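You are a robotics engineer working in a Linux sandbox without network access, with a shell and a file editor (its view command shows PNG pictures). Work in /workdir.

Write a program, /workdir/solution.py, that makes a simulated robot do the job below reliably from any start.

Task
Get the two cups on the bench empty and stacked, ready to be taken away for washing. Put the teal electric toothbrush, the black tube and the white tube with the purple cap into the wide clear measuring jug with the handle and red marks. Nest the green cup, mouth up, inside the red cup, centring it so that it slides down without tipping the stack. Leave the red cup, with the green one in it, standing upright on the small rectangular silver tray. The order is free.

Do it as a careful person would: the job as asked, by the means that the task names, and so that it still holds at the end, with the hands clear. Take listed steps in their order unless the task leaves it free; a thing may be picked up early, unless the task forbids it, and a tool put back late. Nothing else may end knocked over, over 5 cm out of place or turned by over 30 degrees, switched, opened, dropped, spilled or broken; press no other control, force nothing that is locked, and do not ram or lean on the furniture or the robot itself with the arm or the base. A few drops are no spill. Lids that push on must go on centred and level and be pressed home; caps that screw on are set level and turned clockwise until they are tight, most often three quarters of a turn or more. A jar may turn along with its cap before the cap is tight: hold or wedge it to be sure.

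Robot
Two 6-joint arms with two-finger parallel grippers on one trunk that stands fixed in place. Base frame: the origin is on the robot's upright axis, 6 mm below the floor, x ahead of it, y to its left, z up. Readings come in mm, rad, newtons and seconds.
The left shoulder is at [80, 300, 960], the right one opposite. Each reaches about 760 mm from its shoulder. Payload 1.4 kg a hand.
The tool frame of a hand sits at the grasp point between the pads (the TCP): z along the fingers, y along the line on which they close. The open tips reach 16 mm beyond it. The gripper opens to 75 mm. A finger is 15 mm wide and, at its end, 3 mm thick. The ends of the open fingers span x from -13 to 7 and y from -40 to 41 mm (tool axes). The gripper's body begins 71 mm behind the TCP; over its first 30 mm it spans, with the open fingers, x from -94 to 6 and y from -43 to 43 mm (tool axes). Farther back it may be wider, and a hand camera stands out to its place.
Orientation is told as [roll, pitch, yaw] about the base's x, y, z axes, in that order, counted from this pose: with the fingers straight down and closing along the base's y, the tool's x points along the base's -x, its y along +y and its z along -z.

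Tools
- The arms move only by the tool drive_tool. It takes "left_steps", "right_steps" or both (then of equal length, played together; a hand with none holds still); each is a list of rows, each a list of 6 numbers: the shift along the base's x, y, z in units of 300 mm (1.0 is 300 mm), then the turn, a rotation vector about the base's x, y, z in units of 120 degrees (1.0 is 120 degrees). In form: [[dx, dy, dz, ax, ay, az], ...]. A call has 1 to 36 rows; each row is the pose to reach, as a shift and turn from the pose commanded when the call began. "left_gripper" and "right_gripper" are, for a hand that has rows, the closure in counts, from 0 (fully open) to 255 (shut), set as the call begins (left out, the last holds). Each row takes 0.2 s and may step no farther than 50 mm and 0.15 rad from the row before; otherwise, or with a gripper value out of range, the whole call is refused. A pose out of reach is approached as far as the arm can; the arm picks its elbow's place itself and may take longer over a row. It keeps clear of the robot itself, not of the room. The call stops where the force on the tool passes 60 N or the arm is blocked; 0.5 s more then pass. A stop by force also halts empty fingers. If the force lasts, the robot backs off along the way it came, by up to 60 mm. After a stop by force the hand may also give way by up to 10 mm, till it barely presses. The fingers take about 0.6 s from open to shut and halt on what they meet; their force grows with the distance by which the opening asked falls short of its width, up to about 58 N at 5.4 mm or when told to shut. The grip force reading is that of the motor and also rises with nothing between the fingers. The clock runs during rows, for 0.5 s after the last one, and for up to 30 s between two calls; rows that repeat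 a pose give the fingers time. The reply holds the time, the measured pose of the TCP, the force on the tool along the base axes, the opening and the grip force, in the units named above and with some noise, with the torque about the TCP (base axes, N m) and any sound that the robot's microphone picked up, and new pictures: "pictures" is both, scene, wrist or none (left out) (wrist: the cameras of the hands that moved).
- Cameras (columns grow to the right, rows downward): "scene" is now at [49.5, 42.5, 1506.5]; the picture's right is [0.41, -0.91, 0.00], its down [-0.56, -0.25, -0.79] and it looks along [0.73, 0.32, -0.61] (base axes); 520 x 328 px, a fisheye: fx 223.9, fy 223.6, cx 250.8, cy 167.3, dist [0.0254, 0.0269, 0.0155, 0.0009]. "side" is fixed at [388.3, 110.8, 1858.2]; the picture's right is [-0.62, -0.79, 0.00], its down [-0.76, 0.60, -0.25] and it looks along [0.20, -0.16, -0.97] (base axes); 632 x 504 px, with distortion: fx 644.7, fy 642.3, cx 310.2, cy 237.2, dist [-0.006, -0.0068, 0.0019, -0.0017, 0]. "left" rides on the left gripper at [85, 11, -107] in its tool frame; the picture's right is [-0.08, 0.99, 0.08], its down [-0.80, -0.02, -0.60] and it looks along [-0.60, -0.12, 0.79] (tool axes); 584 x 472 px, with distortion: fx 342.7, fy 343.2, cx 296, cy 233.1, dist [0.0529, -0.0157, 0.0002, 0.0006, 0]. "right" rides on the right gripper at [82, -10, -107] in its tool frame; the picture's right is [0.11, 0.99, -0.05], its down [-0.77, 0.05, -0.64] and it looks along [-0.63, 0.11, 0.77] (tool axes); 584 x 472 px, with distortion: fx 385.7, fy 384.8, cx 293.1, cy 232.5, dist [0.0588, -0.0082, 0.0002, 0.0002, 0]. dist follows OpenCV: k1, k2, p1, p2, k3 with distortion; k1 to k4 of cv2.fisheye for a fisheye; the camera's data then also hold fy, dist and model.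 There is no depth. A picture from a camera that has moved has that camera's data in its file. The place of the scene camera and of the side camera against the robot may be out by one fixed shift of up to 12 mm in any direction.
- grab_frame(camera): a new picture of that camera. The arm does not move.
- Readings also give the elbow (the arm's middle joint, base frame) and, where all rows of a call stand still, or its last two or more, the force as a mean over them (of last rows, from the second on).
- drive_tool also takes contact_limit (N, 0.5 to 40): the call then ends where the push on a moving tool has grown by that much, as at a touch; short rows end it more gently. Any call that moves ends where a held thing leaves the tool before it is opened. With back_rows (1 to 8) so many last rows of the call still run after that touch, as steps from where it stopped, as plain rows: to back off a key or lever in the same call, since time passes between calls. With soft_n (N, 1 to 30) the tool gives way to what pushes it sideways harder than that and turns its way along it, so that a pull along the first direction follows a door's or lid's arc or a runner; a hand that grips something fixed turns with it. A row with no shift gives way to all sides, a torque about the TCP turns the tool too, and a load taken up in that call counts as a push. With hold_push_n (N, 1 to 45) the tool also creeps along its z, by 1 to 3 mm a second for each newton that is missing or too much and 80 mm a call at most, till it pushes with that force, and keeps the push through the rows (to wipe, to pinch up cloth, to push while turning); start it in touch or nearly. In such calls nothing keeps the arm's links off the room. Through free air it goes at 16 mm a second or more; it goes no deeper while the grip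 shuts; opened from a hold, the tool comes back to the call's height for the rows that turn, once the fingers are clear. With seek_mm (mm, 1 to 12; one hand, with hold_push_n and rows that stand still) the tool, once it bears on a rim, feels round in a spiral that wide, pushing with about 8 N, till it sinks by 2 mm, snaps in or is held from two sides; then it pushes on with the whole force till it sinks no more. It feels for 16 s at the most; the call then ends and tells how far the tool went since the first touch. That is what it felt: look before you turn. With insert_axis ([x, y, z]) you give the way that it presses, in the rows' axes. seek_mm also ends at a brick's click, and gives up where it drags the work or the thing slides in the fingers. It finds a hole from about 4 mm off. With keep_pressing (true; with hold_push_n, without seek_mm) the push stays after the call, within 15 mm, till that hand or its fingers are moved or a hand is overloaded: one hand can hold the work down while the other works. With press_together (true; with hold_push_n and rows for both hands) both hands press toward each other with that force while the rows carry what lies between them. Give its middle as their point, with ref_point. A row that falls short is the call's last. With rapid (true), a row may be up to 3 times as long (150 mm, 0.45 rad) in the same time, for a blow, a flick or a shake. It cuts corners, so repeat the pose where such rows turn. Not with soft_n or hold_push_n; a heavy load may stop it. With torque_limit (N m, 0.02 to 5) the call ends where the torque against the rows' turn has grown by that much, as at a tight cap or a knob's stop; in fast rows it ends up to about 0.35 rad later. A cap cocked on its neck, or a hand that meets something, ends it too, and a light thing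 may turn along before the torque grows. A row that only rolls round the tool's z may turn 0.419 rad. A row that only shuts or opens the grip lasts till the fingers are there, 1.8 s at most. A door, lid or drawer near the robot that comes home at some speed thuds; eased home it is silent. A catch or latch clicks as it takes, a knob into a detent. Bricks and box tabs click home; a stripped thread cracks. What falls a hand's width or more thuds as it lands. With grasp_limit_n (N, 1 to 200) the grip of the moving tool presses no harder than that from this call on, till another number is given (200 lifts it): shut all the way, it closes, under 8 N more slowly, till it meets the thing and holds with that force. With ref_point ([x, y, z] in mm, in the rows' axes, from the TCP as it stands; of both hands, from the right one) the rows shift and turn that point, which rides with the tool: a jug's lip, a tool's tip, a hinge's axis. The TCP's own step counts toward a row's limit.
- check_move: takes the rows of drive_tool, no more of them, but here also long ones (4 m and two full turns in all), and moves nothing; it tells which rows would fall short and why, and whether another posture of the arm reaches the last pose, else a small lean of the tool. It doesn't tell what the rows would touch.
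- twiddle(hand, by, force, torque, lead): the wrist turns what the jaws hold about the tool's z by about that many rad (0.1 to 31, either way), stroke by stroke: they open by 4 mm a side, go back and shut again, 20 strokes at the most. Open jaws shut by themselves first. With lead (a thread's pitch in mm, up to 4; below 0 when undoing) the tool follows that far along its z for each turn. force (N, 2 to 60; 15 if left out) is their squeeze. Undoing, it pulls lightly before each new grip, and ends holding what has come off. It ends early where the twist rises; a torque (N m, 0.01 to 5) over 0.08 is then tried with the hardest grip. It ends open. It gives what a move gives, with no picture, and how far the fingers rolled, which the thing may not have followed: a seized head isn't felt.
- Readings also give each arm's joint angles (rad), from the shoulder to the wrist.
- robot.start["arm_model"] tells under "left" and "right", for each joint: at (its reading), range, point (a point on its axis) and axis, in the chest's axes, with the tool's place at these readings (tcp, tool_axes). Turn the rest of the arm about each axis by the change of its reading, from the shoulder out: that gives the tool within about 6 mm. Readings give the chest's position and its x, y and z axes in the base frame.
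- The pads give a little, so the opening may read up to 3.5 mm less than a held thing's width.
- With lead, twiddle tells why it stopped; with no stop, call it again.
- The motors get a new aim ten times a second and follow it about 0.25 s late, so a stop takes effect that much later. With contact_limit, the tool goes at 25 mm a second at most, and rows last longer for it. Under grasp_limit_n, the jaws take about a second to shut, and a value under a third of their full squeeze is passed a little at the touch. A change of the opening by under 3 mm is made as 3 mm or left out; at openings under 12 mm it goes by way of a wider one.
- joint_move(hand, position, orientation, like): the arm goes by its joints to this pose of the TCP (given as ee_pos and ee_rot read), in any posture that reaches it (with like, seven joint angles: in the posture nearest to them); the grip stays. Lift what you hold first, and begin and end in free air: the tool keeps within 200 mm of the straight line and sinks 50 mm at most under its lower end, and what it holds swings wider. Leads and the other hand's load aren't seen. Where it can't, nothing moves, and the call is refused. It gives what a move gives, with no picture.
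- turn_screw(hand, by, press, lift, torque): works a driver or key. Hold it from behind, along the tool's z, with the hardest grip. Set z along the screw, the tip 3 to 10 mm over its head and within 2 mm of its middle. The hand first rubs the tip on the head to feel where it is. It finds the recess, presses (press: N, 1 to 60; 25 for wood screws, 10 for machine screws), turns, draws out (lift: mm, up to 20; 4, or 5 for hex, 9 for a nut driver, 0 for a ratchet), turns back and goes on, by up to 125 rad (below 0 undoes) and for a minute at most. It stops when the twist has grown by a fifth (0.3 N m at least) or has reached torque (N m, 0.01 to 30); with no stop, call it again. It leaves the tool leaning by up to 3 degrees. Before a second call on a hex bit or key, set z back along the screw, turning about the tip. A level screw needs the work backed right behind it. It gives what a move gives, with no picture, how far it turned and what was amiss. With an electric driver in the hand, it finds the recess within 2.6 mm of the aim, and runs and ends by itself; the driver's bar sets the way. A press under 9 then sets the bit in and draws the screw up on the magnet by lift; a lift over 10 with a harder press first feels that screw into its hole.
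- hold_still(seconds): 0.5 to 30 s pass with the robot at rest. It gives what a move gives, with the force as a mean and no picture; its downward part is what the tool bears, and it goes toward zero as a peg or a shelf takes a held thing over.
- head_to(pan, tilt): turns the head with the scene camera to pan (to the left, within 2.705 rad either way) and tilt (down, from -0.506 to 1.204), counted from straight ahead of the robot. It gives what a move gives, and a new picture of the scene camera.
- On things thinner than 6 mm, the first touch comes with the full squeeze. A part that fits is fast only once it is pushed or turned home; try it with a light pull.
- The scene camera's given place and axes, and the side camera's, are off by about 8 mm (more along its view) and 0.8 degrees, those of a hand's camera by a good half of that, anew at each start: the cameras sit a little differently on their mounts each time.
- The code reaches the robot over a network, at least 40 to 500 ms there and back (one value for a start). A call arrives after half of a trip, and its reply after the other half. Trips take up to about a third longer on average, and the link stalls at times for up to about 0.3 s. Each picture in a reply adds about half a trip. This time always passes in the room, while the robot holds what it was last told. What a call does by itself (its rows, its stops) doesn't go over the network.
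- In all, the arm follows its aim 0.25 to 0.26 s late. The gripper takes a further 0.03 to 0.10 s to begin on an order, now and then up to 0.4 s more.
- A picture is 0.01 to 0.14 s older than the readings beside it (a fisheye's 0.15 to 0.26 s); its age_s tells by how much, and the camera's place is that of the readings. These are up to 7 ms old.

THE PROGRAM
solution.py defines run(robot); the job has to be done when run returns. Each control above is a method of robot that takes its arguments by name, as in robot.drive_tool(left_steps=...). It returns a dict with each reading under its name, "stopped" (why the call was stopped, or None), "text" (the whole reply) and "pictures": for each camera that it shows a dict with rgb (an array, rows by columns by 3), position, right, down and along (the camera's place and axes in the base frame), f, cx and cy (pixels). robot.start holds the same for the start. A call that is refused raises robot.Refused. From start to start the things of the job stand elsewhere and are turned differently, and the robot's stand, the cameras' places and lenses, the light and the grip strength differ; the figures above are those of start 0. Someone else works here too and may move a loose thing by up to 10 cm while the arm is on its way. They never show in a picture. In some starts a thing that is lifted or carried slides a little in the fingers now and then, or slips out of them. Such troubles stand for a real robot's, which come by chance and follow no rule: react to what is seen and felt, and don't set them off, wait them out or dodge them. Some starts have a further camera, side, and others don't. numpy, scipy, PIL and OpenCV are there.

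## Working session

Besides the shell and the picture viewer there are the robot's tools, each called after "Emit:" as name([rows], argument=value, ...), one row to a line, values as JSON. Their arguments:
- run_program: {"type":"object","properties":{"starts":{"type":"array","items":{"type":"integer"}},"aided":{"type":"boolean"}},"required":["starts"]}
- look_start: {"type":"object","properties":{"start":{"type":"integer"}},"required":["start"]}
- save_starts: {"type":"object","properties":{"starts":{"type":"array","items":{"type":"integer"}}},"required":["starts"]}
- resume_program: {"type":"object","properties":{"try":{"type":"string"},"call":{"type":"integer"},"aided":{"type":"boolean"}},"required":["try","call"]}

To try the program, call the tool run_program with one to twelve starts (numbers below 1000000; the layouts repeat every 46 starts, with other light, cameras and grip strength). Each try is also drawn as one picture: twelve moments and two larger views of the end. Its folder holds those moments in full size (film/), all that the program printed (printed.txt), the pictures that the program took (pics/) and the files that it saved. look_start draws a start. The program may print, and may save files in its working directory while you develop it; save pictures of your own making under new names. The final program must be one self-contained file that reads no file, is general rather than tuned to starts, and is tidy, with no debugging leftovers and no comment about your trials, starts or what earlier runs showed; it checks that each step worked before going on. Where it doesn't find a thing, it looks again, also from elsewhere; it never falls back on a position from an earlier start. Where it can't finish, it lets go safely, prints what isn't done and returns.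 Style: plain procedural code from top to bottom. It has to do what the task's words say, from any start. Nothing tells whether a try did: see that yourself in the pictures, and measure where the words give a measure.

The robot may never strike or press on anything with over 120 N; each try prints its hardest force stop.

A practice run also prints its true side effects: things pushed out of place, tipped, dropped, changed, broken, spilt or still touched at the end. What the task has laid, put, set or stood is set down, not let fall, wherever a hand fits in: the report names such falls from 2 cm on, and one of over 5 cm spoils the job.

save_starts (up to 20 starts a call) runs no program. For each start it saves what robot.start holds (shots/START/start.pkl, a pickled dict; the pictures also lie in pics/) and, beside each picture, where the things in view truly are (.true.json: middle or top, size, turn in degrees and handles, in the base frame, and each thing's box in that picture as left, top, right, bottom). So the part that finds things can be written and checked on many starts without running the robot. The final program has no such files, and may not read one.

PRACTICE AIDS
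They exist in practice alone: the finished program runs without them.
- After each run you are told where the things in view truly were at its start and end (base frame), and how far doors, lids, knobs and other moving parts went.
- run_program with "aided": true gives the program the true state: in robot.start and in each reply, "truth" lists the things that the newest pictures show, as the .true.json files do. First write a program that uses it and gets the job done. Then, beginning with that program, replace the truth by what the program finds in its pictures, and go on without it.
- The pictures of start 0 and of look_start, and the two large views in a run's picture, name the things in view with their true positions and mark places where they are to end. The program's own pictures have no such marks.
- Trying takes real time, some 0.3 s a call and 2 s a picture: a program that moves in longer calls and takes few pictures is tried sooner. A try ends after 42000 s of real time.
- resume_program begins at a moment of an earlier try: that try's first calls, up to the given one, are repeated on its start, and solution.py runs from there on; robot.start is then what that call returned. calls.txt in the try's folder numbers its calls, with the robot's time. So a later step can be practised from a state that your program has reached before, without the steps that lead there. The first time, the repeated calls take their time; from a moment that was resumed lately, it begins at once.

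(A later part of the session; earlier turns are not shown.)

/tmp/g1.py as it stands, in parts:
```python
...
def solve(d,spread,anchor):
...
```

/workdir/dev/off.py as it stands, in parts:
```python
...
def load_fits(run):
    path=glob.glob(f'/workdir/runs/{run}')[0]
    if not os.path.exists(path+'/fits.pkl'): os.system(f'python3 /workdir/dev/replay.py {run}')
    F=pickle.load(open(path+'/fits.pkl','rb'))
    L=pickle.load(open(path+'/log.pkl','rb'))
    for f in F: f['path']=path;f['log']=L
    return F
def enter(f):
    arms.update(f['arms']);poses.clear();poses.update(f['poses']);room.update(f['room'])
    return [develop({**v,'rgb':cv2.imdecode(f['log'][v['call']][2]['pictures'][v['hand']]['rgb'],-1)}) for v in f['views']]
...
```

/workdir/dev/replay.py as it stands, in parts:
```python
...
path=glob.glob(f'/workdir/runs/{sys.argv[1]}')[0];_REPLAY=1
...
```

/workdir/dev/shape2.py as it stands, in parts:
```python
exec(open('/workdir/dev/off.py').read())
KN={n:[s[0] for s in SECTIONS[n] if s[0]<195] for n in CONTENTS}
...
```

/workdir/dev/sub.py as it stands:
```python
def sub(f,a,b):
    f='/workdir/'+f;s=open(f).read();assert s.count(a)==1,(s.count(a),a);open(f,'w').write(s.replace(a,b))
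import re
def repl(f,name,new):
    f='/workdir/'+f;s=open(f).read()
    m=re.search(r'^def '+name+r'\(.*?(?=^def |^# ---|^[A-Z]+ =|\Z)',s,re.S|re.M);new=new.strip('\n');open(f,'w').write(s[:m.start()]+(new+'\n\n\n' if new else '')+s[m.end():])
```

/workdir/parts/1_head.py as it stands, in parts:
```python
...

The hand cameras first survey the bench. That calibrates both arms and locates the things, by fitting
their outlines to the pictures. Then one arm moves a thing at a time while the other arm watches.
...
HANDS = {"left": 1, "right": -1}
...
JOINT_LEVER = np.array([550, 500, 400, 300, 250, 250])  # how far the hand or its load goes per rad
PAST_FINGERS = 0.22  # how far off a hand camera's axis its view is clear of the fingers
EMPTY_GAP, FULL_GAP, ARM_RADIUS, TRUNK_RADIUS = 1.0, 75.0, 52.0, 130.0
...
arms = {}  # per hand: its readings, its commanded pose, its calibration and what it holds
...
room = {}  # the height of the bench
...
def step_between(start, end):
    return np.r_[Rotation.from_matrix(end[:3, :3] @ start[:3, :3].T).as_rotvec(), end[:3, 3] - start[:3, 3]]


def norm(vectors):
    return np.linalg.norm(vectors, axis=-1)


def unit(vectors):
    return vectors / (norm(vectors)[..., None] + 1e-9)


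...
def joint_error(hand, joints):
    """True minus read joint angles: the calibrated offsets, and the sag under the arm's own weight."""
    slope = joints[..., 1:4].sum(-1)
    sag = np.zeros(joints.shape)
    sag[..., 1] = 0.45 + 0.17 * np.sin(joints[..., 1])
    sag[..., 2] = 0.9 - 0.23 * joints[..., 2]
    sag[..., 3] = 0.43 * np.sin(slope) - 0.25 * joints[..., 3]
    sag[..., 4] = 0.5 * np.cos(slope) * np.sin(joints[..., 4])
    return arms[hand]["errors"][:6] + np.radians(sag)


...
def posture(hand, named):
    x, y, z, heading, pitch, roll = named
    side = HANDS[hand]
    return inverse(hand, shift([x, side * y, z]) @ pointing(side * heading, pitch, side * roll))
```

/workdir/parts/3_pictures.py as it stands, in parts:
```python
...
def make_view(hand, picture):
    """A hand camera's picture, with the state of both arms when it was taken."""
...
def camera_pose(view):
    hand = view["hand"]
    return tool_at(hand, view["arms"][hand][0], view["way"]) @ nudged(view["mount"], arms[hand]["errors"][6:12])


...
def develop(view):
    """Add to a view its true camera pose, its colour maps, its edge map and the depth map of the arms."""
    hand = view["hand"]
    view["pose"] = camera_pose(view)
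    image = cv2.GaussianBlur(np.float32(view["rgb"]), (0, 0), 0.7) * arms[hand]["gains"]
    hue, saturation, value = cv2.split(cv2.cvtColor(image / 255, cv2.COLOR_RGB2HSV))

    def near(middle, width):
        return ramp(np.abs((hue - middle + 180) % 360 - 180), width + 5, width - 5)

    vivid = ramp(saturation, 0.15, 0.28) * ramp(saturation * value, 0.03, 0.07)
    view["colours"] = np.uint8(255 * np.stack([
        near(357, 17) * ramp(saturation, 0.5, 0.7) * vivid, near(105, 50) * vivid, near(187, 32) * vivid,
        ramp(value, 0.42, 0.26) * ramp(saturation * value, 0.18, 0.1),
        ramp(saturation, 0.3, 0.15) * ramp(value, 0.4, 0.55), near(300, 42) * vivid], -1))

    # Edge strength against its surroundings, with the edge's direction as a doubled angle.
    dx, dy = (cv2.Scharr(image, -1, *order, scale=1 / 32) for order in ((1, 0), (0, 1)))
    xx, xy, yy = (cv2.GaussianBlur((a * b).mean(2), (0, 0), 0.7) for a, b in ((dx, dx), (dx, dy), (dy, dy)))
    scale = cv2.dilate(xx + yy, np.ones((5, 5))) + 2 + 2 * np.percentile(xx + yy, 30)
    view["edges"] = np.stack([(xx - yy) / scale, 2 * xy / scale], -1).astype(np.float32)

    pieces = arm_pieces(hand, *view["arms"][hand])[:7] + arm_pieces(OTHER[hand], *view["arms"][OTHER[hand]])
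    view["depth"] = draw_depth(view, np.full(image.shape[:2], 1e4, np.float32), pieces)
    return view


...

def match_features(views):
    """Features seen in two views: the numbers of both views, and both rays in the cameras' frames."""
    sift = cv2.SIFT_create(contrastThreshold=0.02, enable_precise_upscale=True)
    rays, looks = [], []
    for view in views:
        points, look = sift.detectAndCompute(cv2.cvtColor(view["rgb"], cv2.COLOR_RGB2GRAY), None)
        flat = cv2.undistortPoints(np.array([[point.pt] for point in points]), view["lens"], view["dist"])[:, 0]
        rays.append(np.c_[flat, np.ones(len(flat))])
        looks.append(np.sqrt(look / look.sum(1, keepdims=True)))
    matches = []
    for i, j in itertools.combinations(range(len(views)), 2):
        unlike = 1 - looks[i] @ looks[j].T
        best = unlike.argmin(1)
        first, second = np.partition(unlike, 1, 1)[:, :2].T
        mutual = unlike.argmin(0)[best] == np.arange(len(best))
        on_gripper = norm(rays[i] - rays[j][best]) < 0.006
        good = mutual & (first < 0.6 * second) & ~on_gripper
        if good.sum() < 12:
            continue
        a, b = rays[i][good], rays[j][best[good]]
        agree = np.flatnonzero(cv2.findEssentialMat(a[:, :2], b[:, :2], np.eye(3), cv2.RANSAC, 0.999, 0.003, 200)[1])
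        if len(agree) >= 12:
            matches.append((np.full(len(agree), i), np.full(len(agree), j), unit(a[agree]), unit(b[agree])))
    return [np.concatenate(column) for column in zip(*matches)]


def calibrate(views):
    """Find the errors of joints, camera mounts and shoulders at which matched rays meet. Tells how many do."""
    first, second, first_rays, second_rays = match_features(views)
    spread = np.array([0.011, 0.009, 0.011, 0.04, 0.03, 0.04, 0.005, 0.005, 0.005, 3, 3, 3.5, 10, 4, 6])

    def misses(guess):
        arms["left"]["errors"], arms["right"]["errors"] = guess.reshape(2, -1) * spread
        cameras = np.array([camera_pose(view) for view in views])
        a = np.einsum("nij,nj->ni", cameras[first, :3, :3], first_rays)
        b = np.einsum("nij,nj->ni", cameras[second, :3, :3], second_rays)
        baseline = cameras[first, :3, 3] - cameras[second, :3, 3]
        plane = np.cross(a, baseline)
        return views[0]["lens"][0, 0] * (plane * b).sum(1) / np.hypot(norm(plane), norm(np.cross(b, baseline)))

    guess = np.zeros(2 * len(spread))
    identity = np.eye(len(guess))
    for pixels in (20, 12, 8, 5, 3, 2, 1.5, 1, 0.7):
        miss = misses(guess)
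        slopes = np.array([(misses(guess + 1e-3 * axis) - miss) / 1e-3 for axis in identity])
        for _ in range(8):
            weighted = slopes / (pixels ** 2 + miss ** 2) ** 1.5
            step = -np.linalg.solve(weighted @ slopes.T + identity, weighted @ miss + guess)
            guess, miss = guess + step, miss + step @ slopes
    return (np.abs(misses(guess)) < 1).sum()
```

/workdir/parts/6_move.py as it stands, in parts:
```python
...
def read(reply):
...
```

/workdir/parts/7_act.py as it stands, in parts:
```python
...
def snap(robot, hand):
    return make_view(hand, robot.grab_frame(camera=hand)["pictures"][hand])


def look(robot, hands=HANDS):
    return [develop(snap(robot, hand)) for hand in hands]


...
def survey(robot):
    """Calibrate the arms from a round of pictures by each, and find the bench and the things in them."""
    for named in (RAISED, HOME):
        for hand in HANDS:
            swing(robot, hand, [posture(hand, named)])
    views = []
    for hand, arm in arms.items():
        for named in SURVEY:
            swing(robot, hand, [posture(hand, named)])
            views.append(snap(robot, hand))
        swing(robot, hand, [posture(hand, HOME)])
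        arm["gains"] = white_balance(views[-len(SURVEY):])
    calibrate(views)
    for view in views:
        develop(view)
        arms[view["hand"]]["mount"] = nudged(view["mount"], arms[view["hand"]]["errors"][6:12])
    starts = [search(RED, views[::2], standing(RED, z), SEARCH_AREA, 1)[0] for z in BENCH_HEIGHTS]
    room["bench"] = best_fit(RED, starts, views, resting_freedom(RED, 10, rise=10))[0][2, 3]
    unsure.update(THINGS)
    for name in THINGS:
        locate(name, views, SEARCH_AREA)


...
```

View /tmp/a.png

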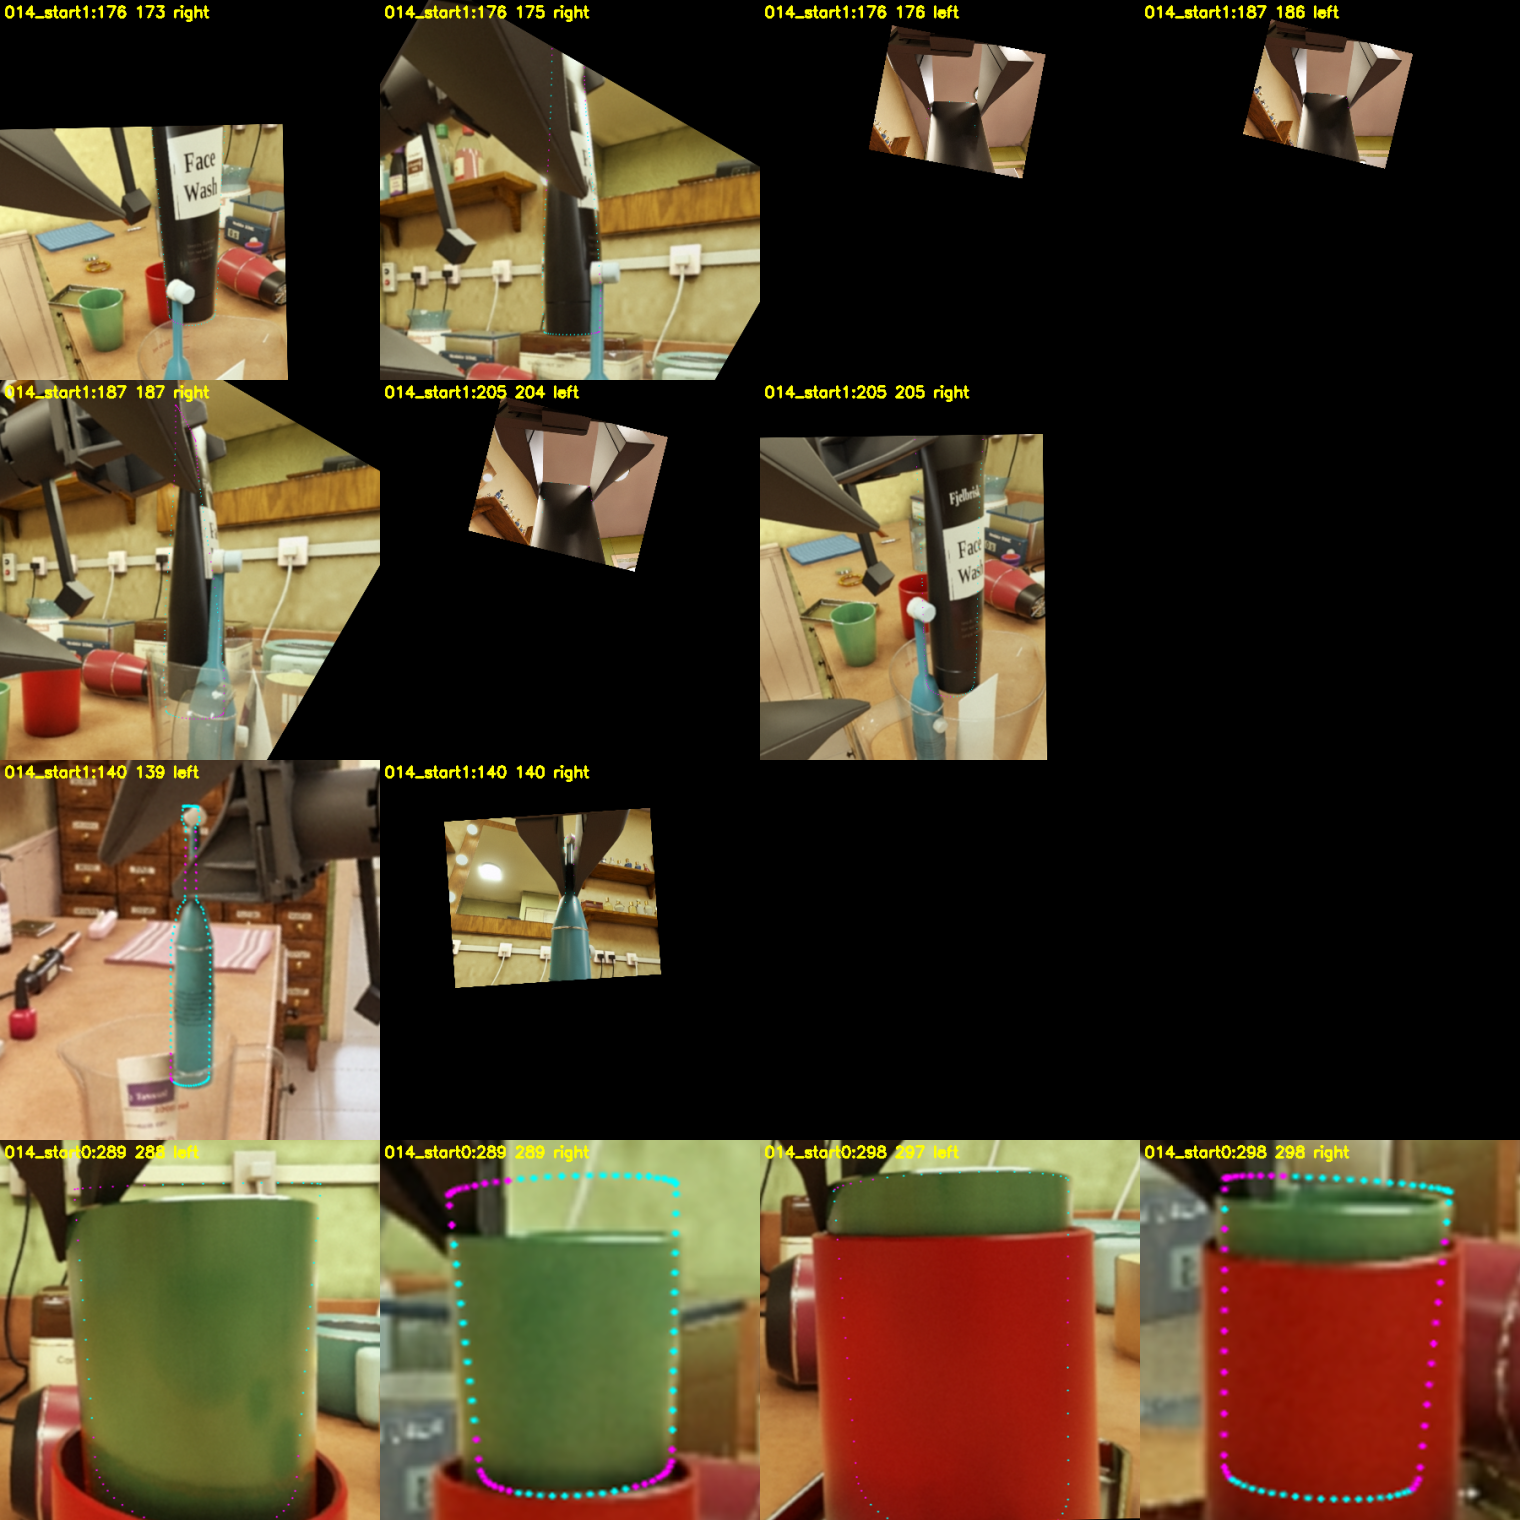

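```bash
cd /workdir && python3 - <<'E'
import sys;sys.path.insert(0,'dev')
from sub import *
repl('parts/3_pictures.py','match_features','''
def add_features(view):
    """Add to a view the rays to its features, in the camera's frame, and how these look."""
    sift = cv2.SIFT_create(contrastThreshold=0.02, enable_precise_upscale=True)
    points, looks = sift.detectAndCompute(cv2.cvtColor(view["rgb"], cv2.COLOR_RGB2GRAY), None)
    if len(points) >= LEAST_MATCHES:
        flat = cv2.undistortPoints(np.array([[point.pt] for point in points]), view["lens"], view["dist"])[:, 0]
        view.update(rays=np.c_[flat, np.ones(len(flat))], looks=np.sqrt(looks / looks.sum(1, keepdims=True)))
    return view


def match_features(views, pairs):
    """Features seen in both views of a pair: the numbers of both views, and both rays."""
    matches = [(np.zeros(0, int), np.zeros(0, int), np.zeros((0, 3)), np.zeros((0, 3)))]
    for i, j in pairs:
        if "rays" not in views[i] or "rays" not in views[j]:
            continue
        unlike = 1 - views[i]["looks"] @ views[j]["looks"].T
        best = unlike.argmin(1)
        first, second = np.partition(unlike, 1, 1)[:, :2].T
        a, b = views[i]["rays"], views[j]["rays"][best]
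        mutual = unlike.min(0)[best] == first
        on_gripper = norm(a - b) < 0.006
        good = np.flatnonzero(mutual & (first < 0.6 * second) & ~on_gripper)
        if len(good) >= LEAST_MATCHES:
            agree = cv2.findEssentialMat(a[good, :2], b[good, :2], np.eye(3), cv2.RANSAC, 0.999, 0.003, 200)[1]
            good = good[np.flatnonzero(agree)]
        if len(good) >= LEAST_MATCHES:
            matches.append((np.full(len(good), i), np.full(len(good), j), unit(a[good]), unit(b[good])))
    return [np.concatenate(column) for column in zip(*matches)]


def make_rays_meet(matches, cameras_at, count, tolerances):
    """Find so many errors, in units of their usual size, at which matched rays meet; the tolerances are in mrad."""
    first, second, first_rays, second_rays = matches

    def misses(errors):
        cameras = cameras_at(errors)
        a = np.einsum("nij,nj->ni", cameras[first, :3, :3], first_rays)
        b = np.einsum("nij,nj->ni", cameras[second, :3, :3], second_rays)
        baseline = cameras[first, :3, 3] - cameras[second, :3, 3]
        plane = np.cross(a, baseline)
        return 1000 * (plane * b).sum(1) / (np.hypot(norm(plane), norm(np.cross(b, baseline))) + 1e-9)

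    guess, identity = np.zeros(count), np.eye(count)
    for tolerance in tolerances:
        miss = misses(guess)
        slopes = np.array([(misses(guess + 1e-3 * axis) - miss) / 1e-3 for axis in identity])
        for _ in range(8):
            weighted = 3 * slopes / (tolerance ** 2 + miss ** 2) ** 1.5
            step = -np.linalg.solve(weighted @ slopes.T + identity, weighted @ miss + guess)
            guess, miss = guess + step, miss + step @ slopes
    return guess, (np.abs(misses(guess)) < 3).sum()
''')
repl('parts/3_pictures.py','calibrate','''
def calibrate(views):
    """Find the errors of joints, camera mounts and shoulders, and the true poses of the views."""
    def cameras_at(errors):
        for arm, own in zip(arms.values(), errors.reshape(2, -1)):
            arm["errors"] = arm["calibrated"] = own * ERROR_SPREAD
        return np.array([camera_pose(view) for view in views])

    matches = match_features(views, itertools.combinations(range(len(views)), 2))
    errors, meeting = make_rays_meet(matches, cameras_at, 2 * len(ERROR_SPREAD), (56, 34, 22, 14, 8, 5.5, 4, 3, 2))
    for view, pose in zip(views, cameras_at(errors)):
        view["pose"] = pose
    return meeting


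def align(view):
    """Find the true pose of a view against those of the survey. That also corrects its arm for this posture."""
    arm, views = arms[view["hand"]], [view] + room["views"]

    def cameras_at(errors):
        arm["errors"] = arm["calibrated"] + errors * POSTURE_SPREAD
        return np.array([camera_pose(view)] + [other["pose"] for other in views[1:]])

    matches = match_features(views, [(0, j) for j in range(1, len(views))])
    errors, view["meeting"] = make_rays_meet(matches, cameras_at, len(POSTURE_SPREAD), (14, 7, 4, 2))
    view["pose"] = cameras_at(errors)[0]
    return view
''')
sub('parts/3_pictures.py','''    view["pose"] = camera_pose(view)
    image''','''    image''')
sub('parts/3_pictures.py','its true camera pose, its colour','its colour')
sub('parts/1_head.py','PAST_FINGERS =','''# The usual errors of the six joints, the camera's mount and the shoulder's place; and how they change with posture.
ERROR_SPREAD = np.array([0.011, 0.009, 0.011, 0.04, 0.03, 0.04, 0.005, 0.005, 0.005, 3, 3, 3.5, 10, 4, 6])
POSTURE_SPREAD = np.array([0.001, 0.001, 0.0015, 0.002, 0.002, 0.002, 0, 0, 0, 0, 0, 0, 0.5, 0.5, 0.5])
LEAST_MATCHES = 12
PAST_FINGERS =''')
sub('parts/7_act.py','''    return make_view(hand, robot.grab_frame(camera=hand)["pictures"][hand])''','''    return add_features(make_view(hand, robot.grab_frame(camera=hand)["pictures"][hand]))''')
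sub('parts/7_act.py','develop(snap(robot, hand))','develop(align(snap(robot, hand)))')
sub('parts/7_act.py','''    calibrate(views)
''','''    calibrate(views)
    room["views"] = views
''')
E
cat > /tmp/al.py <<'E'
exec(open('/workdir/dev/off.py').read())
np.set_printoptions(precision=1)
F=load_fits(sys.argv[1]);S=[add_features(v) for v in enter(F[0])];t0=time.time();print(calibrate(S),time.time()-t0);cal={h:arms[h]['calibrated'] for h in HANDS}
for h in HANDS: print(h,cal[h]/ERROR_SPREAD)
POSTURE_SPREAD*=float(sys.argv[2])
def rep(v,p0,t0):
    s=step_between(p0,v['pose']);print(v['call'],v['hand'][0],v['meeting'],np.degrees(s[:3]),s[3:],'q',np.degrees(v['arms'][v['hand']][0]).round().astype(int),f'{time.time()-t0:.1f}s')
for k,v in list(enumerate(S))[::3]:
    room['views']=S[:k]+S[k+1:];t0=time.time();rep(align(dict(v)),v['pose'],t0)
seen=set();last={}
for f in F[8:]:
    if f['call']>210: break
    if all(v['call'] in seen for v in f['views']): continue
    V=enter(f);room['views']=S
    for h in HANDS: arms[h]=dict(arms[h],calibrated=cal[h],errors=cal[h])
    for v in V:
        q=v['arms'][v['hand']][0]
        if v['call'] not in seen and norm(q-last.get(v['hand'],0))>.3:
            last[v['hand']]=q;arms[v['hand']]['errors']=cal[v['hand']];p0=camera_pose(v);t0=time.time();rep(align(add_features(v)),p0,t0)
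        seen.add(v['call'])
E
python3 /tmp/al.py 014_start1 2 | sed 's/  */ /g'
```

```text
3552 5.6767942905426025
left [-0.6 -0.5 0.3 -1.8 -1.7 1.1 0.9 -0.4 0.4 -2. -1.2 -0.9 -0.6 -0.9 -0.6]
right [ 0.1 0.1 -0.1 -0.6 -0.7 -1.5 -0.4 -0.7 -0.1 -0.6 -0.4 2.5 0.6 0.9 0.7]
7 l 542 [-0. -0. -0.2] [ 2. 1.7 -0. ] q [ 10 -40 140 30 0 50] 0.6s
14 l 352 [-0.1 -0. 0. ] [-1.8 0.6 -0.5] q [ 1 -1 82 76 11 23] 0.5s
22 l 542 [ 0.4 0.1 -0.3] [1.5 4.4 0.2] q [-61 10 94 71 -52 -84] 0.5s
30 r 493 [ 0.1 -0. -0.2] [-3. 1.1 -1.4] q [-10 -40 140 29 0 -50] 0.5s
37 r 290 [-0.2 -0. 0.1] [ 1. -0. 0.] q [ 0 -1 82 77 -10 -23] 0.6s
45 r 461 [ 0. -0. -0.3] [-1.6 5.2 -0.2] q [61 10 94 71 52 84] 0.5s
53 l 283 [-0.1 0. -0. ] [0.2 2.2 0.5] q [-18 -2 122 17 19 0] 0.7s
58 l 88 [ 0.2 -0.1 -0.3] [-2.2 -4.2 2. ] q [ 0 24 89 41 62 -91] 0.7s
59 r 40 [-0.1 0. -0.1] [-0.8 1.1 0.3] q [ 27 34 72 31 -13 -11] 0.8s
71 r 65 [-0.3 -0.2 -0.1] [-0. -0.6 0.5] q [29 46 54 35 -9 -7] 0.5s
74 l 74 [-0. 0.1 0.2] [-1. -0.8 -0.2] q [-8 25 66 70 47 44] 0.8s
80 l 550 [-0.3 -0.3 0.2] [ 3. -2. -4.6] q [-36 -17 122 24 20 -39] 0.7s
81 r 810 [ 0. 0.1 -0.1] [-2.4 2.6 0. ] q [13 3 97 17 4 4] 0.6s
98 r 163 [-0.1 -0.1 0. ] [-0.1 1.1 0.2] q [13 26 90 19 3 5] 0.7s
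108 l 75 [ 0.3 -0.4 0.1] [ 0.1 -0.3 1.6] q [ 1 3 146 -38 44 97] 0.8s
113 l 166 [ 0.2 -0.1 -0.2] [1.3 0.2 2.7] q [-37 -26 145 -3 -26 110] 0.8s
114 r 141 [-0.1 -0.2 -0.1] [-0.7 -1.9 -0.4] q [ 38 21 116 -37 -1 3] 0.4s
123 r 127 [-0.4 -0. 0.1] [-0.6 -1.6 -0.7] q [ 38 25 89 -14 -1 3] 0.3s
125 l 170 [-0.2 -0.1 -0.2] [ 0.6 -0.9 0.3] q [-38 -30 138 13 -2 54] 0.9s
130 l 224 [-0.1 0.3 -0. ] [-0. -2. -0.1] q [ 2 6 74 67 43 105] 0.7s
131 r 208 [ 0.4 -0.1 0.2] [ 0.6 1.7 -2. ] q [29 6 97 2 49 14] 0.5s
140 r 283 [0.4 0. 0.1] [ 0.1 0.9 -0.6] q [ 30 7 110 -11 51 15] 0.4s
144 r 87 [ 0.2 -0.1 0.2] [0.5 1.2 0.1] q [ 32 18 119 -29 58 19] 0.7s
155 r 349 [ 0.1 0. -0.2] [-3.7 0.2 0.4] q [ 33 25 88 5 1 -26] 0.6s
157 r 32 [0. 0.1 0.1] [ 0.2 -0.4 -1.2] q [ 20 36 66 25 -34 -84] 0.6s
158 l 0 [0. 0. 0.] [0. 0. 0.] q [-10 39 113 -69 23 -6] 0.5s
166 l 0 [0. 0. 0.] [0. 0. 0.] q [-16 33 90 -40 9 -3] 0.2s
170 r 113 [ 0.1 -0. -0.1] [-0.9 -1.1 -0.2] q [ 5 -17 131 11 -26 -111] 0.7s
175 r 379 [ 0.2 -0. -0.1] [-1.4 0.5 0.9] q [ 39 -16 144 -16 35 -44] 0.7s
176 l 0 [0. 0. 0.] [0. 0. 0.] q [-27 57 39 -26 60 -21] 0.2s
186 l 0 [0. 0. 0.] [0. 0. 0.] q [-29 54 56 -36 54 -19] 0.2s
195 r 85 [ 0.3 0.2 -0. ] [-0. -0.8 -1.2] q [ 3 -17 130 13 -27 -111] 0.7s
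196 l 0 [0. 0. 0.] [0. 0. 0.] q [-30 51 45 -15 49 -10] 0.2s
204 l 0 [0. 0. 0.] [0. 0. 0.] q [-31 50 64 -39 42 -16] 0.2s
```

```bash
cd /workdir && ls && wc -l parts/* && cat parts/1_head.py parts/2_shapes.py
```

```text
dev
parts
pics
runs
shots
solution.py
start0
  223 parts/1_head.py
   95 parts/2_shapes.py
  187 parts/3_pictures.py
  148 parts/4_find.py
  306 parts/5_plan.py
  120 parts/6_move.py
  268 parts/7_act.py
 1347 total
"""Put the toothbrush and both tubes into the jug, then stack the two cups on the tray.

The hand cameras first survey the bench. That calibrates both arms and locates the things, by fitting
their outlines to the pictures. Then one arm moves a thing at a time while the other arm watches.

Lengths are in mm. A pose is a 4 x 4 matrix in the base frame; a thing's origin is the middle of its foot.
"""
import itertools

import cv2
import numpy as np
from scipy.sparse.csgraph import dijkstra
from scipy.spatial import Delaunay, KDTree
from scipy.spatial.transform import Rotation

# ---------------------------------------------------------------- the robot

HANDS = {"left": 1, "right": -1}
OTHER = {"left": "right", "right": "left"}
UPPER_ARM, FOREARM, WRIST_LINK, ELBOW_ZERO = 264.0, 252.3, 74.0, 0.24
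WRIST_TO_TCP = np.array([44.0, 0.0, 166.4])
JOINT_LOW = np.array([-2.0, -1.5, 0.45, -1.535, -1.535, -2.055])
JOINT_HIGH = np.array([2.0, 2.0, 2.9, 1.535, 1.535, 2.055])
# How far the command has to lead each joint against friction, going back and going forth; and against a load.
LEAD = np.radians([[-0.18, -0.8, -0.5, -0.3, -0.28, -0.28], [0.2, 0.5, 0.4, 0.38, 0.3, 0.3]])
LOAD_LEAD = np.radians([0, -0.45, -0.35, -1.1, 0, 0])
BACKLASH = np.radians([0.14, 0.03, 0.01, 0.02, 0.045, 0.03])  # how far each link trails its motor
JOINT_LEVER = np.array([550, 500, 400, 300, 250, 250])  # how far the hand or its load goes per rad
# The usual errors of the six joints, the camera's mount and the shoulder's place; and how they change with posture.
ERROR_SPREAD = np.array([0.011, 0.009, 0.011, 0.04, 0.03, 0.04, 0.005, 0.005, 0.005, 3, 3, 3.5, 10, 4, 6])
POSTURE_SPREAD = np.array([0.001, 0.001, 0.0015, 0.002, 0.002, 0.002, 0, 0, 0, 0, 0, 0, 0.5, 0.5, 0.5])
LEAST_MATCHES = 12
PAST_FINGERS = 0.22  # how far off a hand camera's axis its view is clear of the fingers
EMPTY_GAP, FULL_GAP, ARM_RADIUS, TRUNK_RADIUS = 1.0, 75.0, 52.0, 130.0

# Poses of the left hand (x, y, z, heading, pitch from straight down, roll); the right hand mirrors them.
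RAISED = (310, 300, 990, 0, 0, 0)
HOME = (365, 290, 1085, -25, 25, 0)
SURVEY = [(320, 380, 1000, 10, 50, 50), (330, 450, 1040, -40, 55, -50), (490, 400, 1200, -35, 58, 68), HOME,
          (430, 100, 1160, -80, 57, -85), (330, 20, 1000, -30, 55, -85), (310, 60, 1010, 25, 52, 0),
          (350, 80, 1050, 5, 22, 10), (390, 70, 1110, -15, 37, 85)]

# Convex pieces of a finger, as corners (x, z, thickness) in the tool frame.
FINGER = [[(4, 16, 3), (-6, 16, 3), (5, -5, 5), (-23, -5, 5)],
          [(5, -5, 5), (-23, -5, 5), (5, -54, 22), (-70, -54, 22)],
          [(5, -53, 24), (-92, -53, 24), (5, -67, 24), (-92, -67, 24)]]

# ---------------------------------------------------------------- the things

BRUSH, BLACK, WHITE = "toothbrush", "black tube", "white tube"
RED, GREEN, JUG, HANDLE, TRAY = "red cup", "green cup", "jug", "jug handle", "tray"
CONTENTS, TUBES, CUPS, CLEAR = (WHITE, BRUSH, BLACK), (WHITE, BLACK), (RED, GREEN), (JUG, HANDLE, TRAY)
THINGS = (RED, GREEN, BLACK, BRUSH, WHITE, JUG, TRAY)
SEATS = {WHITE: JUG, BRUSH: JUG, BLACK: JUG, RED: TRAY, GREEN: RED}  # what goes where, in the order of the work
SURE = {RED: 0.25, GREEN: 0.15, BLACK: 0.25, BRUSH: 0.25, WHITE: 0.25, JUG: 0.28, TRAY: 0.35}  # least score of a fit
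COLOURS = ["red", "green", "teal", "black", "white", "purple"]

# Cross-sections from the foot up: height, half length, half width, colour above that height.
SECTIONS = {
    GREEN: [(0, 28, 28, "green"), (2, 29, 29, "green"), (85, 34.3, 34.3, None)],
    RED: [(0, 34.5, 34.5, "red"), (2, 35.6, 35.6, "red"), (95, 38.4, 38.4, None)],
    BRUSH: [(0, 14.5, 14.5, "teal"), (108, 14.2, 14.2, "teal"), (134, 8.7, 8.7, "teal"), (141, 4, 4, "teal"),
            (193, 3.3, 3.3, "white"), (198, 6, 6, "white"), (207, 5, 5, None)],
    BLACK: [(0, 19, 19, "black"), (25, 20, 20, "black"), (80, 21.8, 16, "black"), (190, 28.6, 0.9, None)],
    WHITE: [(0, 16, 16, "purple"), (17, 17, 17, "white"), (40, 18, 16.8, "white"), (70, 20.2, 13.4, "white"),
            (100, 22.5, 7.8, "white"), (126, 24.3, 1.5, None)],
    JUG: [(0, 47.5, 47.5, None), (145, 55, 55, None)],
    HANDLE: [(30, 5, 9, None), (120, 5, 9, None)],
    TRAY: [(0, 75, 43.5, None), (12.5, 73, 44, None)],
}
HANDLE_REACH, BRUSH_HEAD = 94.5, 193.0
WALL, FLOOR = 3.0, {GREEN: 5.0, RED: 5.0, JUG: 5.0, TRAY: 3.0}
SEARCH_AREA = (420, 820, -520, 460)
BENCH_HEIGHTS = range(780, 870, 10)

GRIP_HEIGHTS = {WHITE: {110: 0, 117: 1}, BLACK: {155: 0, 175: 0.5}, BRUSH: {153: 0, 163: 0, 178: 0}}  # with their costs
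PINCH_DEPTH = {RED: 18.0, GREEN: 12.0}  # how far the fingers reach below a cup's rim
GRIP_FORCE = {WHITE: 15, BLACK: 20, BRUSH: 25, RED: 35, GREEN: 35}
GRASP_SPARE, RELEASE_SPARE = 22.0, 9.0  # how much wider than the thing the fingers open
FALLS = {WHITE: range(0, 31, 5), GREEN: range(12, 36, 2)}  # what may be left to slide where the fingers don't fit in
STOP_COST = 6.0  # of setting a thing down on its way, to take it anew
FAR = 50  # gaps beyond this all count alike

UP = np.array([0.0, 0.0, 1.0])

arms = {}  # per hand: its readings, its commanded pose, its calibration and what it holds
poses = {}  # per thing: where it was last seen
unsure = set()  # the things that have to be sought anew
room = {}  # the height of the bench


class Trouble(Exception):
    """A step did not work."""


# ---------------------------------------------------------------- poses

def shift(offset):
    offset = np.asarray(offset, float)
    pose = np.tile(np.eye(4), offset.shape[:-1] + (1, 1))
    pose[..., :3, 3] = offset
    return pose


def turn(axis, angle):
    i, j = {"x": (1, 2), "y": (2, 0), "z": (0, 1)}[axis]
    pose = np.tile(np.eye(4), np.shape(angle) + (1, 1))
    pose[..., i, i] = pose[..., j, j] = np.cos(angle)
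    pose[..., j, i] = np.sin(angle)
    pose[..., i, j] = -np.sin(angle)
    return pose


def apply(pose, points):
    return points @ np.swapaxes(pose[..., :3, :3], -1, -2) + pose[..., None, :3, 3]


def nudged(pose, step):
    """The pose turned about its own origin by step[:3] and shifted by step[3:], in base axes."""
    moved = shift(pose[:3, 3] + step[3:6])
    moved[:3, :3] = Rotation.from_rotvec(step[:3]).as_matrix() @ pose[:3, :3]
    return moved


def step_between(start, end):
    return np.r_[Rotation.from_matrix(end[:3, :3] @ start[:3, :3].T).as_rotvec(), end[:3, 3] - start[:3, 3]]


def norm(vectors):
    return np.linalg.norm(vectors, axis=-1)


def unit(vectors):
    return vectors / (norm(vectors)[..., None] + 1e-9)


def distance(pose, other):
    return norm(pose[..., :3, 3] - other[..., :3, 3])


def tilt(pose):
    return np.degrees(np.arccos(np.clip(pose[..., 2, 2], -1, 1)))


def pointing(heading, pitch, roll=0.0):
    """A tool attitude, from angles in degrees."""
    return turn("z", np.radians(heading)) @ turn("y", np.pi - np.radians(pitch)) @ turn("z", np.radians(roll))


STANDOFF = shift(-60 * UP)  # from a grasp back to where the hand's straight approach begins


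# ---------------------------------------------------------------- kinematics

def chain(hand, joints):
    """Shoulder, elbow, end of the forearm and wrist centre, and the pose of the tool."""
    q = np.moveaxis(joints, -1, 0)
    out = np.stack([np.cos(q[0]), np.sin(q[0]), 0 * q[0]], -1)
    points = [[60, 300 * HANDS[hand], 960] + 20 * out]
    slopes = [q[1], q[1] + q[2] - ELBOW_ZERO, q[1] + q[2] + q[3]]
    for length, slope in zip((UPPER_ARM, FOREARM, WRIST_LINK), slopes):
        slope = np.asarray(slope)[..., None]
        points.append(points[-1] + length * (np.sin(slope) * out + np.cos(slope) * [0, 0, 1]))
    attitude = turn("z", q[0]) @ turn("y", slopes[2]) @ turn("x", q[4]) @ turn("z", q[5])
    return np.stack(points, -2), shift(points[-1]) @ attitude @ shift(WRIST_TO_TCP)


def forward(hand, joints):
    return chain(hand, joints)[1]


def inverse(hand, pose):
    """Joints for a tool pose. Out of reach, the elbow comes out straighter than its limit."""
    wrist = (pose @ shift(-WRIST_TO_TCP))[..., :3, 3] - [60, 300 * HANDS[hand], 960]
    heading = np.arctan2(wrist[..., 1], wrist[..., 0])
    local = turn("z", -heading) @ pose
    slope = np.arctan2(local[..., 0, 2], local[..., 2, 2]) % (2 * np.pi)
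    out = np.hypot(wrist[..., 0], wrist[..., 1]) - 20 - WRIST_LINK * np.sin(slope)
    up = wrist[..., 2] - WRIST_LINK * np.cos(slope)
    bend = np.arccos(np.clip((out ** 2 + up ** 2 - UPPER_ARM ** 2 - FOREARM ** 2) / (2 * UPPER_ARM * FOREARM), -1, 1))
    shoulder = np.arctan2(out, up) - np.arctan2(FOREARM * np.sin(bend), UPPER_ARM + FOREARM * np.cos(bend))
    return np.stack([heading, shoulder, bend + ELBOW_ZERO, slope - shoulder - bend - ELBOW_ZERO,
                     -np.arcsin(np.clip(local[..., 1, 2], -1, 1)), np.arctan2(local[..., 1, 0], local[..., 1, 1])], -1)


def joint_room(joints):
    """The least angle to a joint's limit; 150 mm of spare reach count as one rad."""
    bends = np.cos((JOINT_LOW[2] - ELBOW_ZERO) / 2) - np.cos((joints[..., 2] - ELBOW_ZERO) / 2)
    return np.minimum(np.minimum(joints - JOINT_LOW, JOINT_HIGH - joints).min(-1), (UPPER_ARM + FOREARM) * bends / 150)


def joint_error(hand, joints):
    """True minus read joint angles: the calibrated offsets, and the sag under the arm's own weight."""
    slope = joints[..., 1:4].sum(-1)
    sag = np.zeros(joints.shape)
    sag[..., 1] = 0.45 + 0.17 * np.sin(joints[..., 1])
    sag[..., 2] = 0.9 - 0.23 * joints[..., 2]
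    sag[..., 3] = 0.43 * np.sin(slope) - 0.25 * joints[..., 3]
    sag[..., 4] = 0.5 * np.cos(slope) * np.sin(joints[..., 4])
    return arms[hand]["errors"][:6] + np.radians(sag)


def tool_at(hand, joints, way=0):
    """The true tool pose at these readings; way is the direction in which each joint moved last."""
    return shift(arms[hand]["errors"][12:]) @ forward(hand, joints + joint_error(hand, joints) - BACKLASH * way)


def tool_now(hand):
    return tool_at(hand, arms[hand]["joints"], arms[hand]["way"])


def joints_for(hand, pose):
    """The readings at which the tool truly has this pose."""
    joints = inverse(hand, shift(-arms[hand]["errors"][12:]) @ pose)
    return joints - joint_error(hand, joints)


def posture(hand, named):
    x, y, z, heading, pitch, roll = named
    side = HANDS[hand]
    return inverse(hand, shift([x, side * y, z]) @ pointing(side * heading, pitch, side * roll))


# ---------------------------------------------------------------- shapes

def height(name):
    return SECTIONS[name][-1][0]


def half_axes(name, z):
    heights, lengths, widths, _ = zip(*SECTIONS[name])
    return np.interp(z, heights, lengths), np.interp(z, heights, widths)


def colour_at(name, z):
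    """Index into COLOURS, or -1 for clear and shiny things."""
    colour = [section[3] for section in SECTIONS[name][:-1] if section[0] <= max(z, SECTIONS[name][0][0])][-1]
    return COLOURS.index(colour) if colour else -1


def ring(name, z, count=48):
    """Points round a thing's cross-section."""
    length, width = half_axes(name, z)
    angle = np.arange(count) * 2 * np.pi / count
    x, y = np.cos(angle), np.sin(angle)
    squareness = (np.abs(x) ** 16 + np.abs(y) ** 16) ** (1 / 16) if name == TRAY else 1
    return np.c_[length * x / squareness, width * y / squareness, np.full(count, z)]


def build_edges(name):
    """The edges of a thing's mesh: middle, vector, normals of the two faces, colour, and whether on the rim."""
    heights = [section[0] for section in SECTIONS[name]]
    levels = np.unique(np.concatenate([np.linspace(a, b, 2 + int((b - a) / 6)) for a, b in zip(heights, heights[1:])]))
    rings = [ring(name, z) for z in levels]
    grid = np.array([rings[0] * [0, 0, 1]] + rings + [rings[-1] * [0, 0, 1]])
    ahead = np.roll(grid, -1, 1)
    faces = unit(np.cross(ahead[1:] - grid[:-1], grid[1:] - ahead[:-1]))
    upright = (grid[1:-2], grid[2:-1], faces[1:-1], np.roll(faces, 1, 1)[1:-1])
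    level = (grid[1:-1], ahead[1:-1], faces[:-1], faces[1:])
    start, end, face, other = (np.concatenate(pair).reshape(-1, 3) for pair in zip(upright, level))
    middle = (start + end) / 2
    return {"middle": middle, "vector": end - start, "face": face, "other": other,
            "colour": np.array([colour_at(name, z) for z in middle[:, 2]]), "rim": middle[:, 2] == heights[-1]}


EDGES = {name: build_edges(name) for name in SECTIONS}


def outline(name, pose, eye):
    """A thing's outline as seen from the eye: points, outward normals, tangents and colours."""
    edges = EDGES[name]
    sight = edges["middle"] - (eye - pose[:3, 3]) @ pose[:3, :3]
    shown = (sight * edges["face"]).sum(1) * (sight * edges["other"]).sum(1) < 0
    if name in (JUG, TRAY):
        shown |= edges["rim"]
    normals = unit(np.cross(sight[shown], edges["vector"][shown]))
    normals *= np.sign((normals * (edges["face"] + edges["other"])[shown]).sum(1))[:, None]
    return (apply(pose, edges["middle"][shown]), normals @ pose[:3, :3].T,
            edges["vector"][shown] @ pose[:3, :3].T, edges["colour"][shown])


def box(xs, ys, zs):
    return np.array(list(itertools.product(xs, ys, zs)), float)


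def hand_pieces(gap):
    """Convex pieces in the tool frame: the fingers, the plate, the motors, the camera's stalk and the camera."""
    fingers = [np.array([(x, side * (gap / 2 + y), z) for x, z, thick in piece for y in (0, thick)])
               for piece in FINGER for side in (1, -1)]
    return fingers + [box((-94, 6), (-44, 44), (-85, -66)), box((-85, -17), (-31, 31), (-195, -85)),
                      box((-17, 70), (-10, 10), (-124, -112)), box((60, 91), (-22, 22), (-131, -101))]


def arm_pieces(hand, joints, gap):
    """Convex pieces of the whole arm in the base frame."""
    points, tool = chain(hand, joints)[0], tool_at(hand, joints)
    ball = 45 * unit(box((-1, 0, 1), (-1, 0, 1), (-1, 0, 1)))
    return [apply(tool, piece) for piece in hand_pieces(gap)] + [np.r_[a + ball, b + ball]
                                                                 for a, b in zip(points, points[1:])]


def gap_to(name, pose, points):
    """Distance from points to a thing's material, below zero within it."""
    x, y, z = np.moveaxis((points - pose[:3, 3]) @ pose[:3, :3], -1, 0)
    length, width = half_axes(name, z)
    if name == TRAY:
        side = np.maximum(np.abs(x) - length, np.abs(y) - width)
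    elif name == HANDLE:
        side, z = np.maximum(np.abs(x + 18) - 24, np.abs(y) - 12), z - 15
    else:
        side = np.hypot(np.maximum(np.abs(x) - (length - width), 0), y) - width
    ends = np.maximum(z - height(name), -z)
    gap = np.where((side > 0) & (ends > 0), np.hypot(side, ends), np.maximum(side, ends))
    if name in FLOOR:
        gap = np.maximum(gap, np.minimum(-side - WALL, z - FLOOR[name]))
    return gap
```

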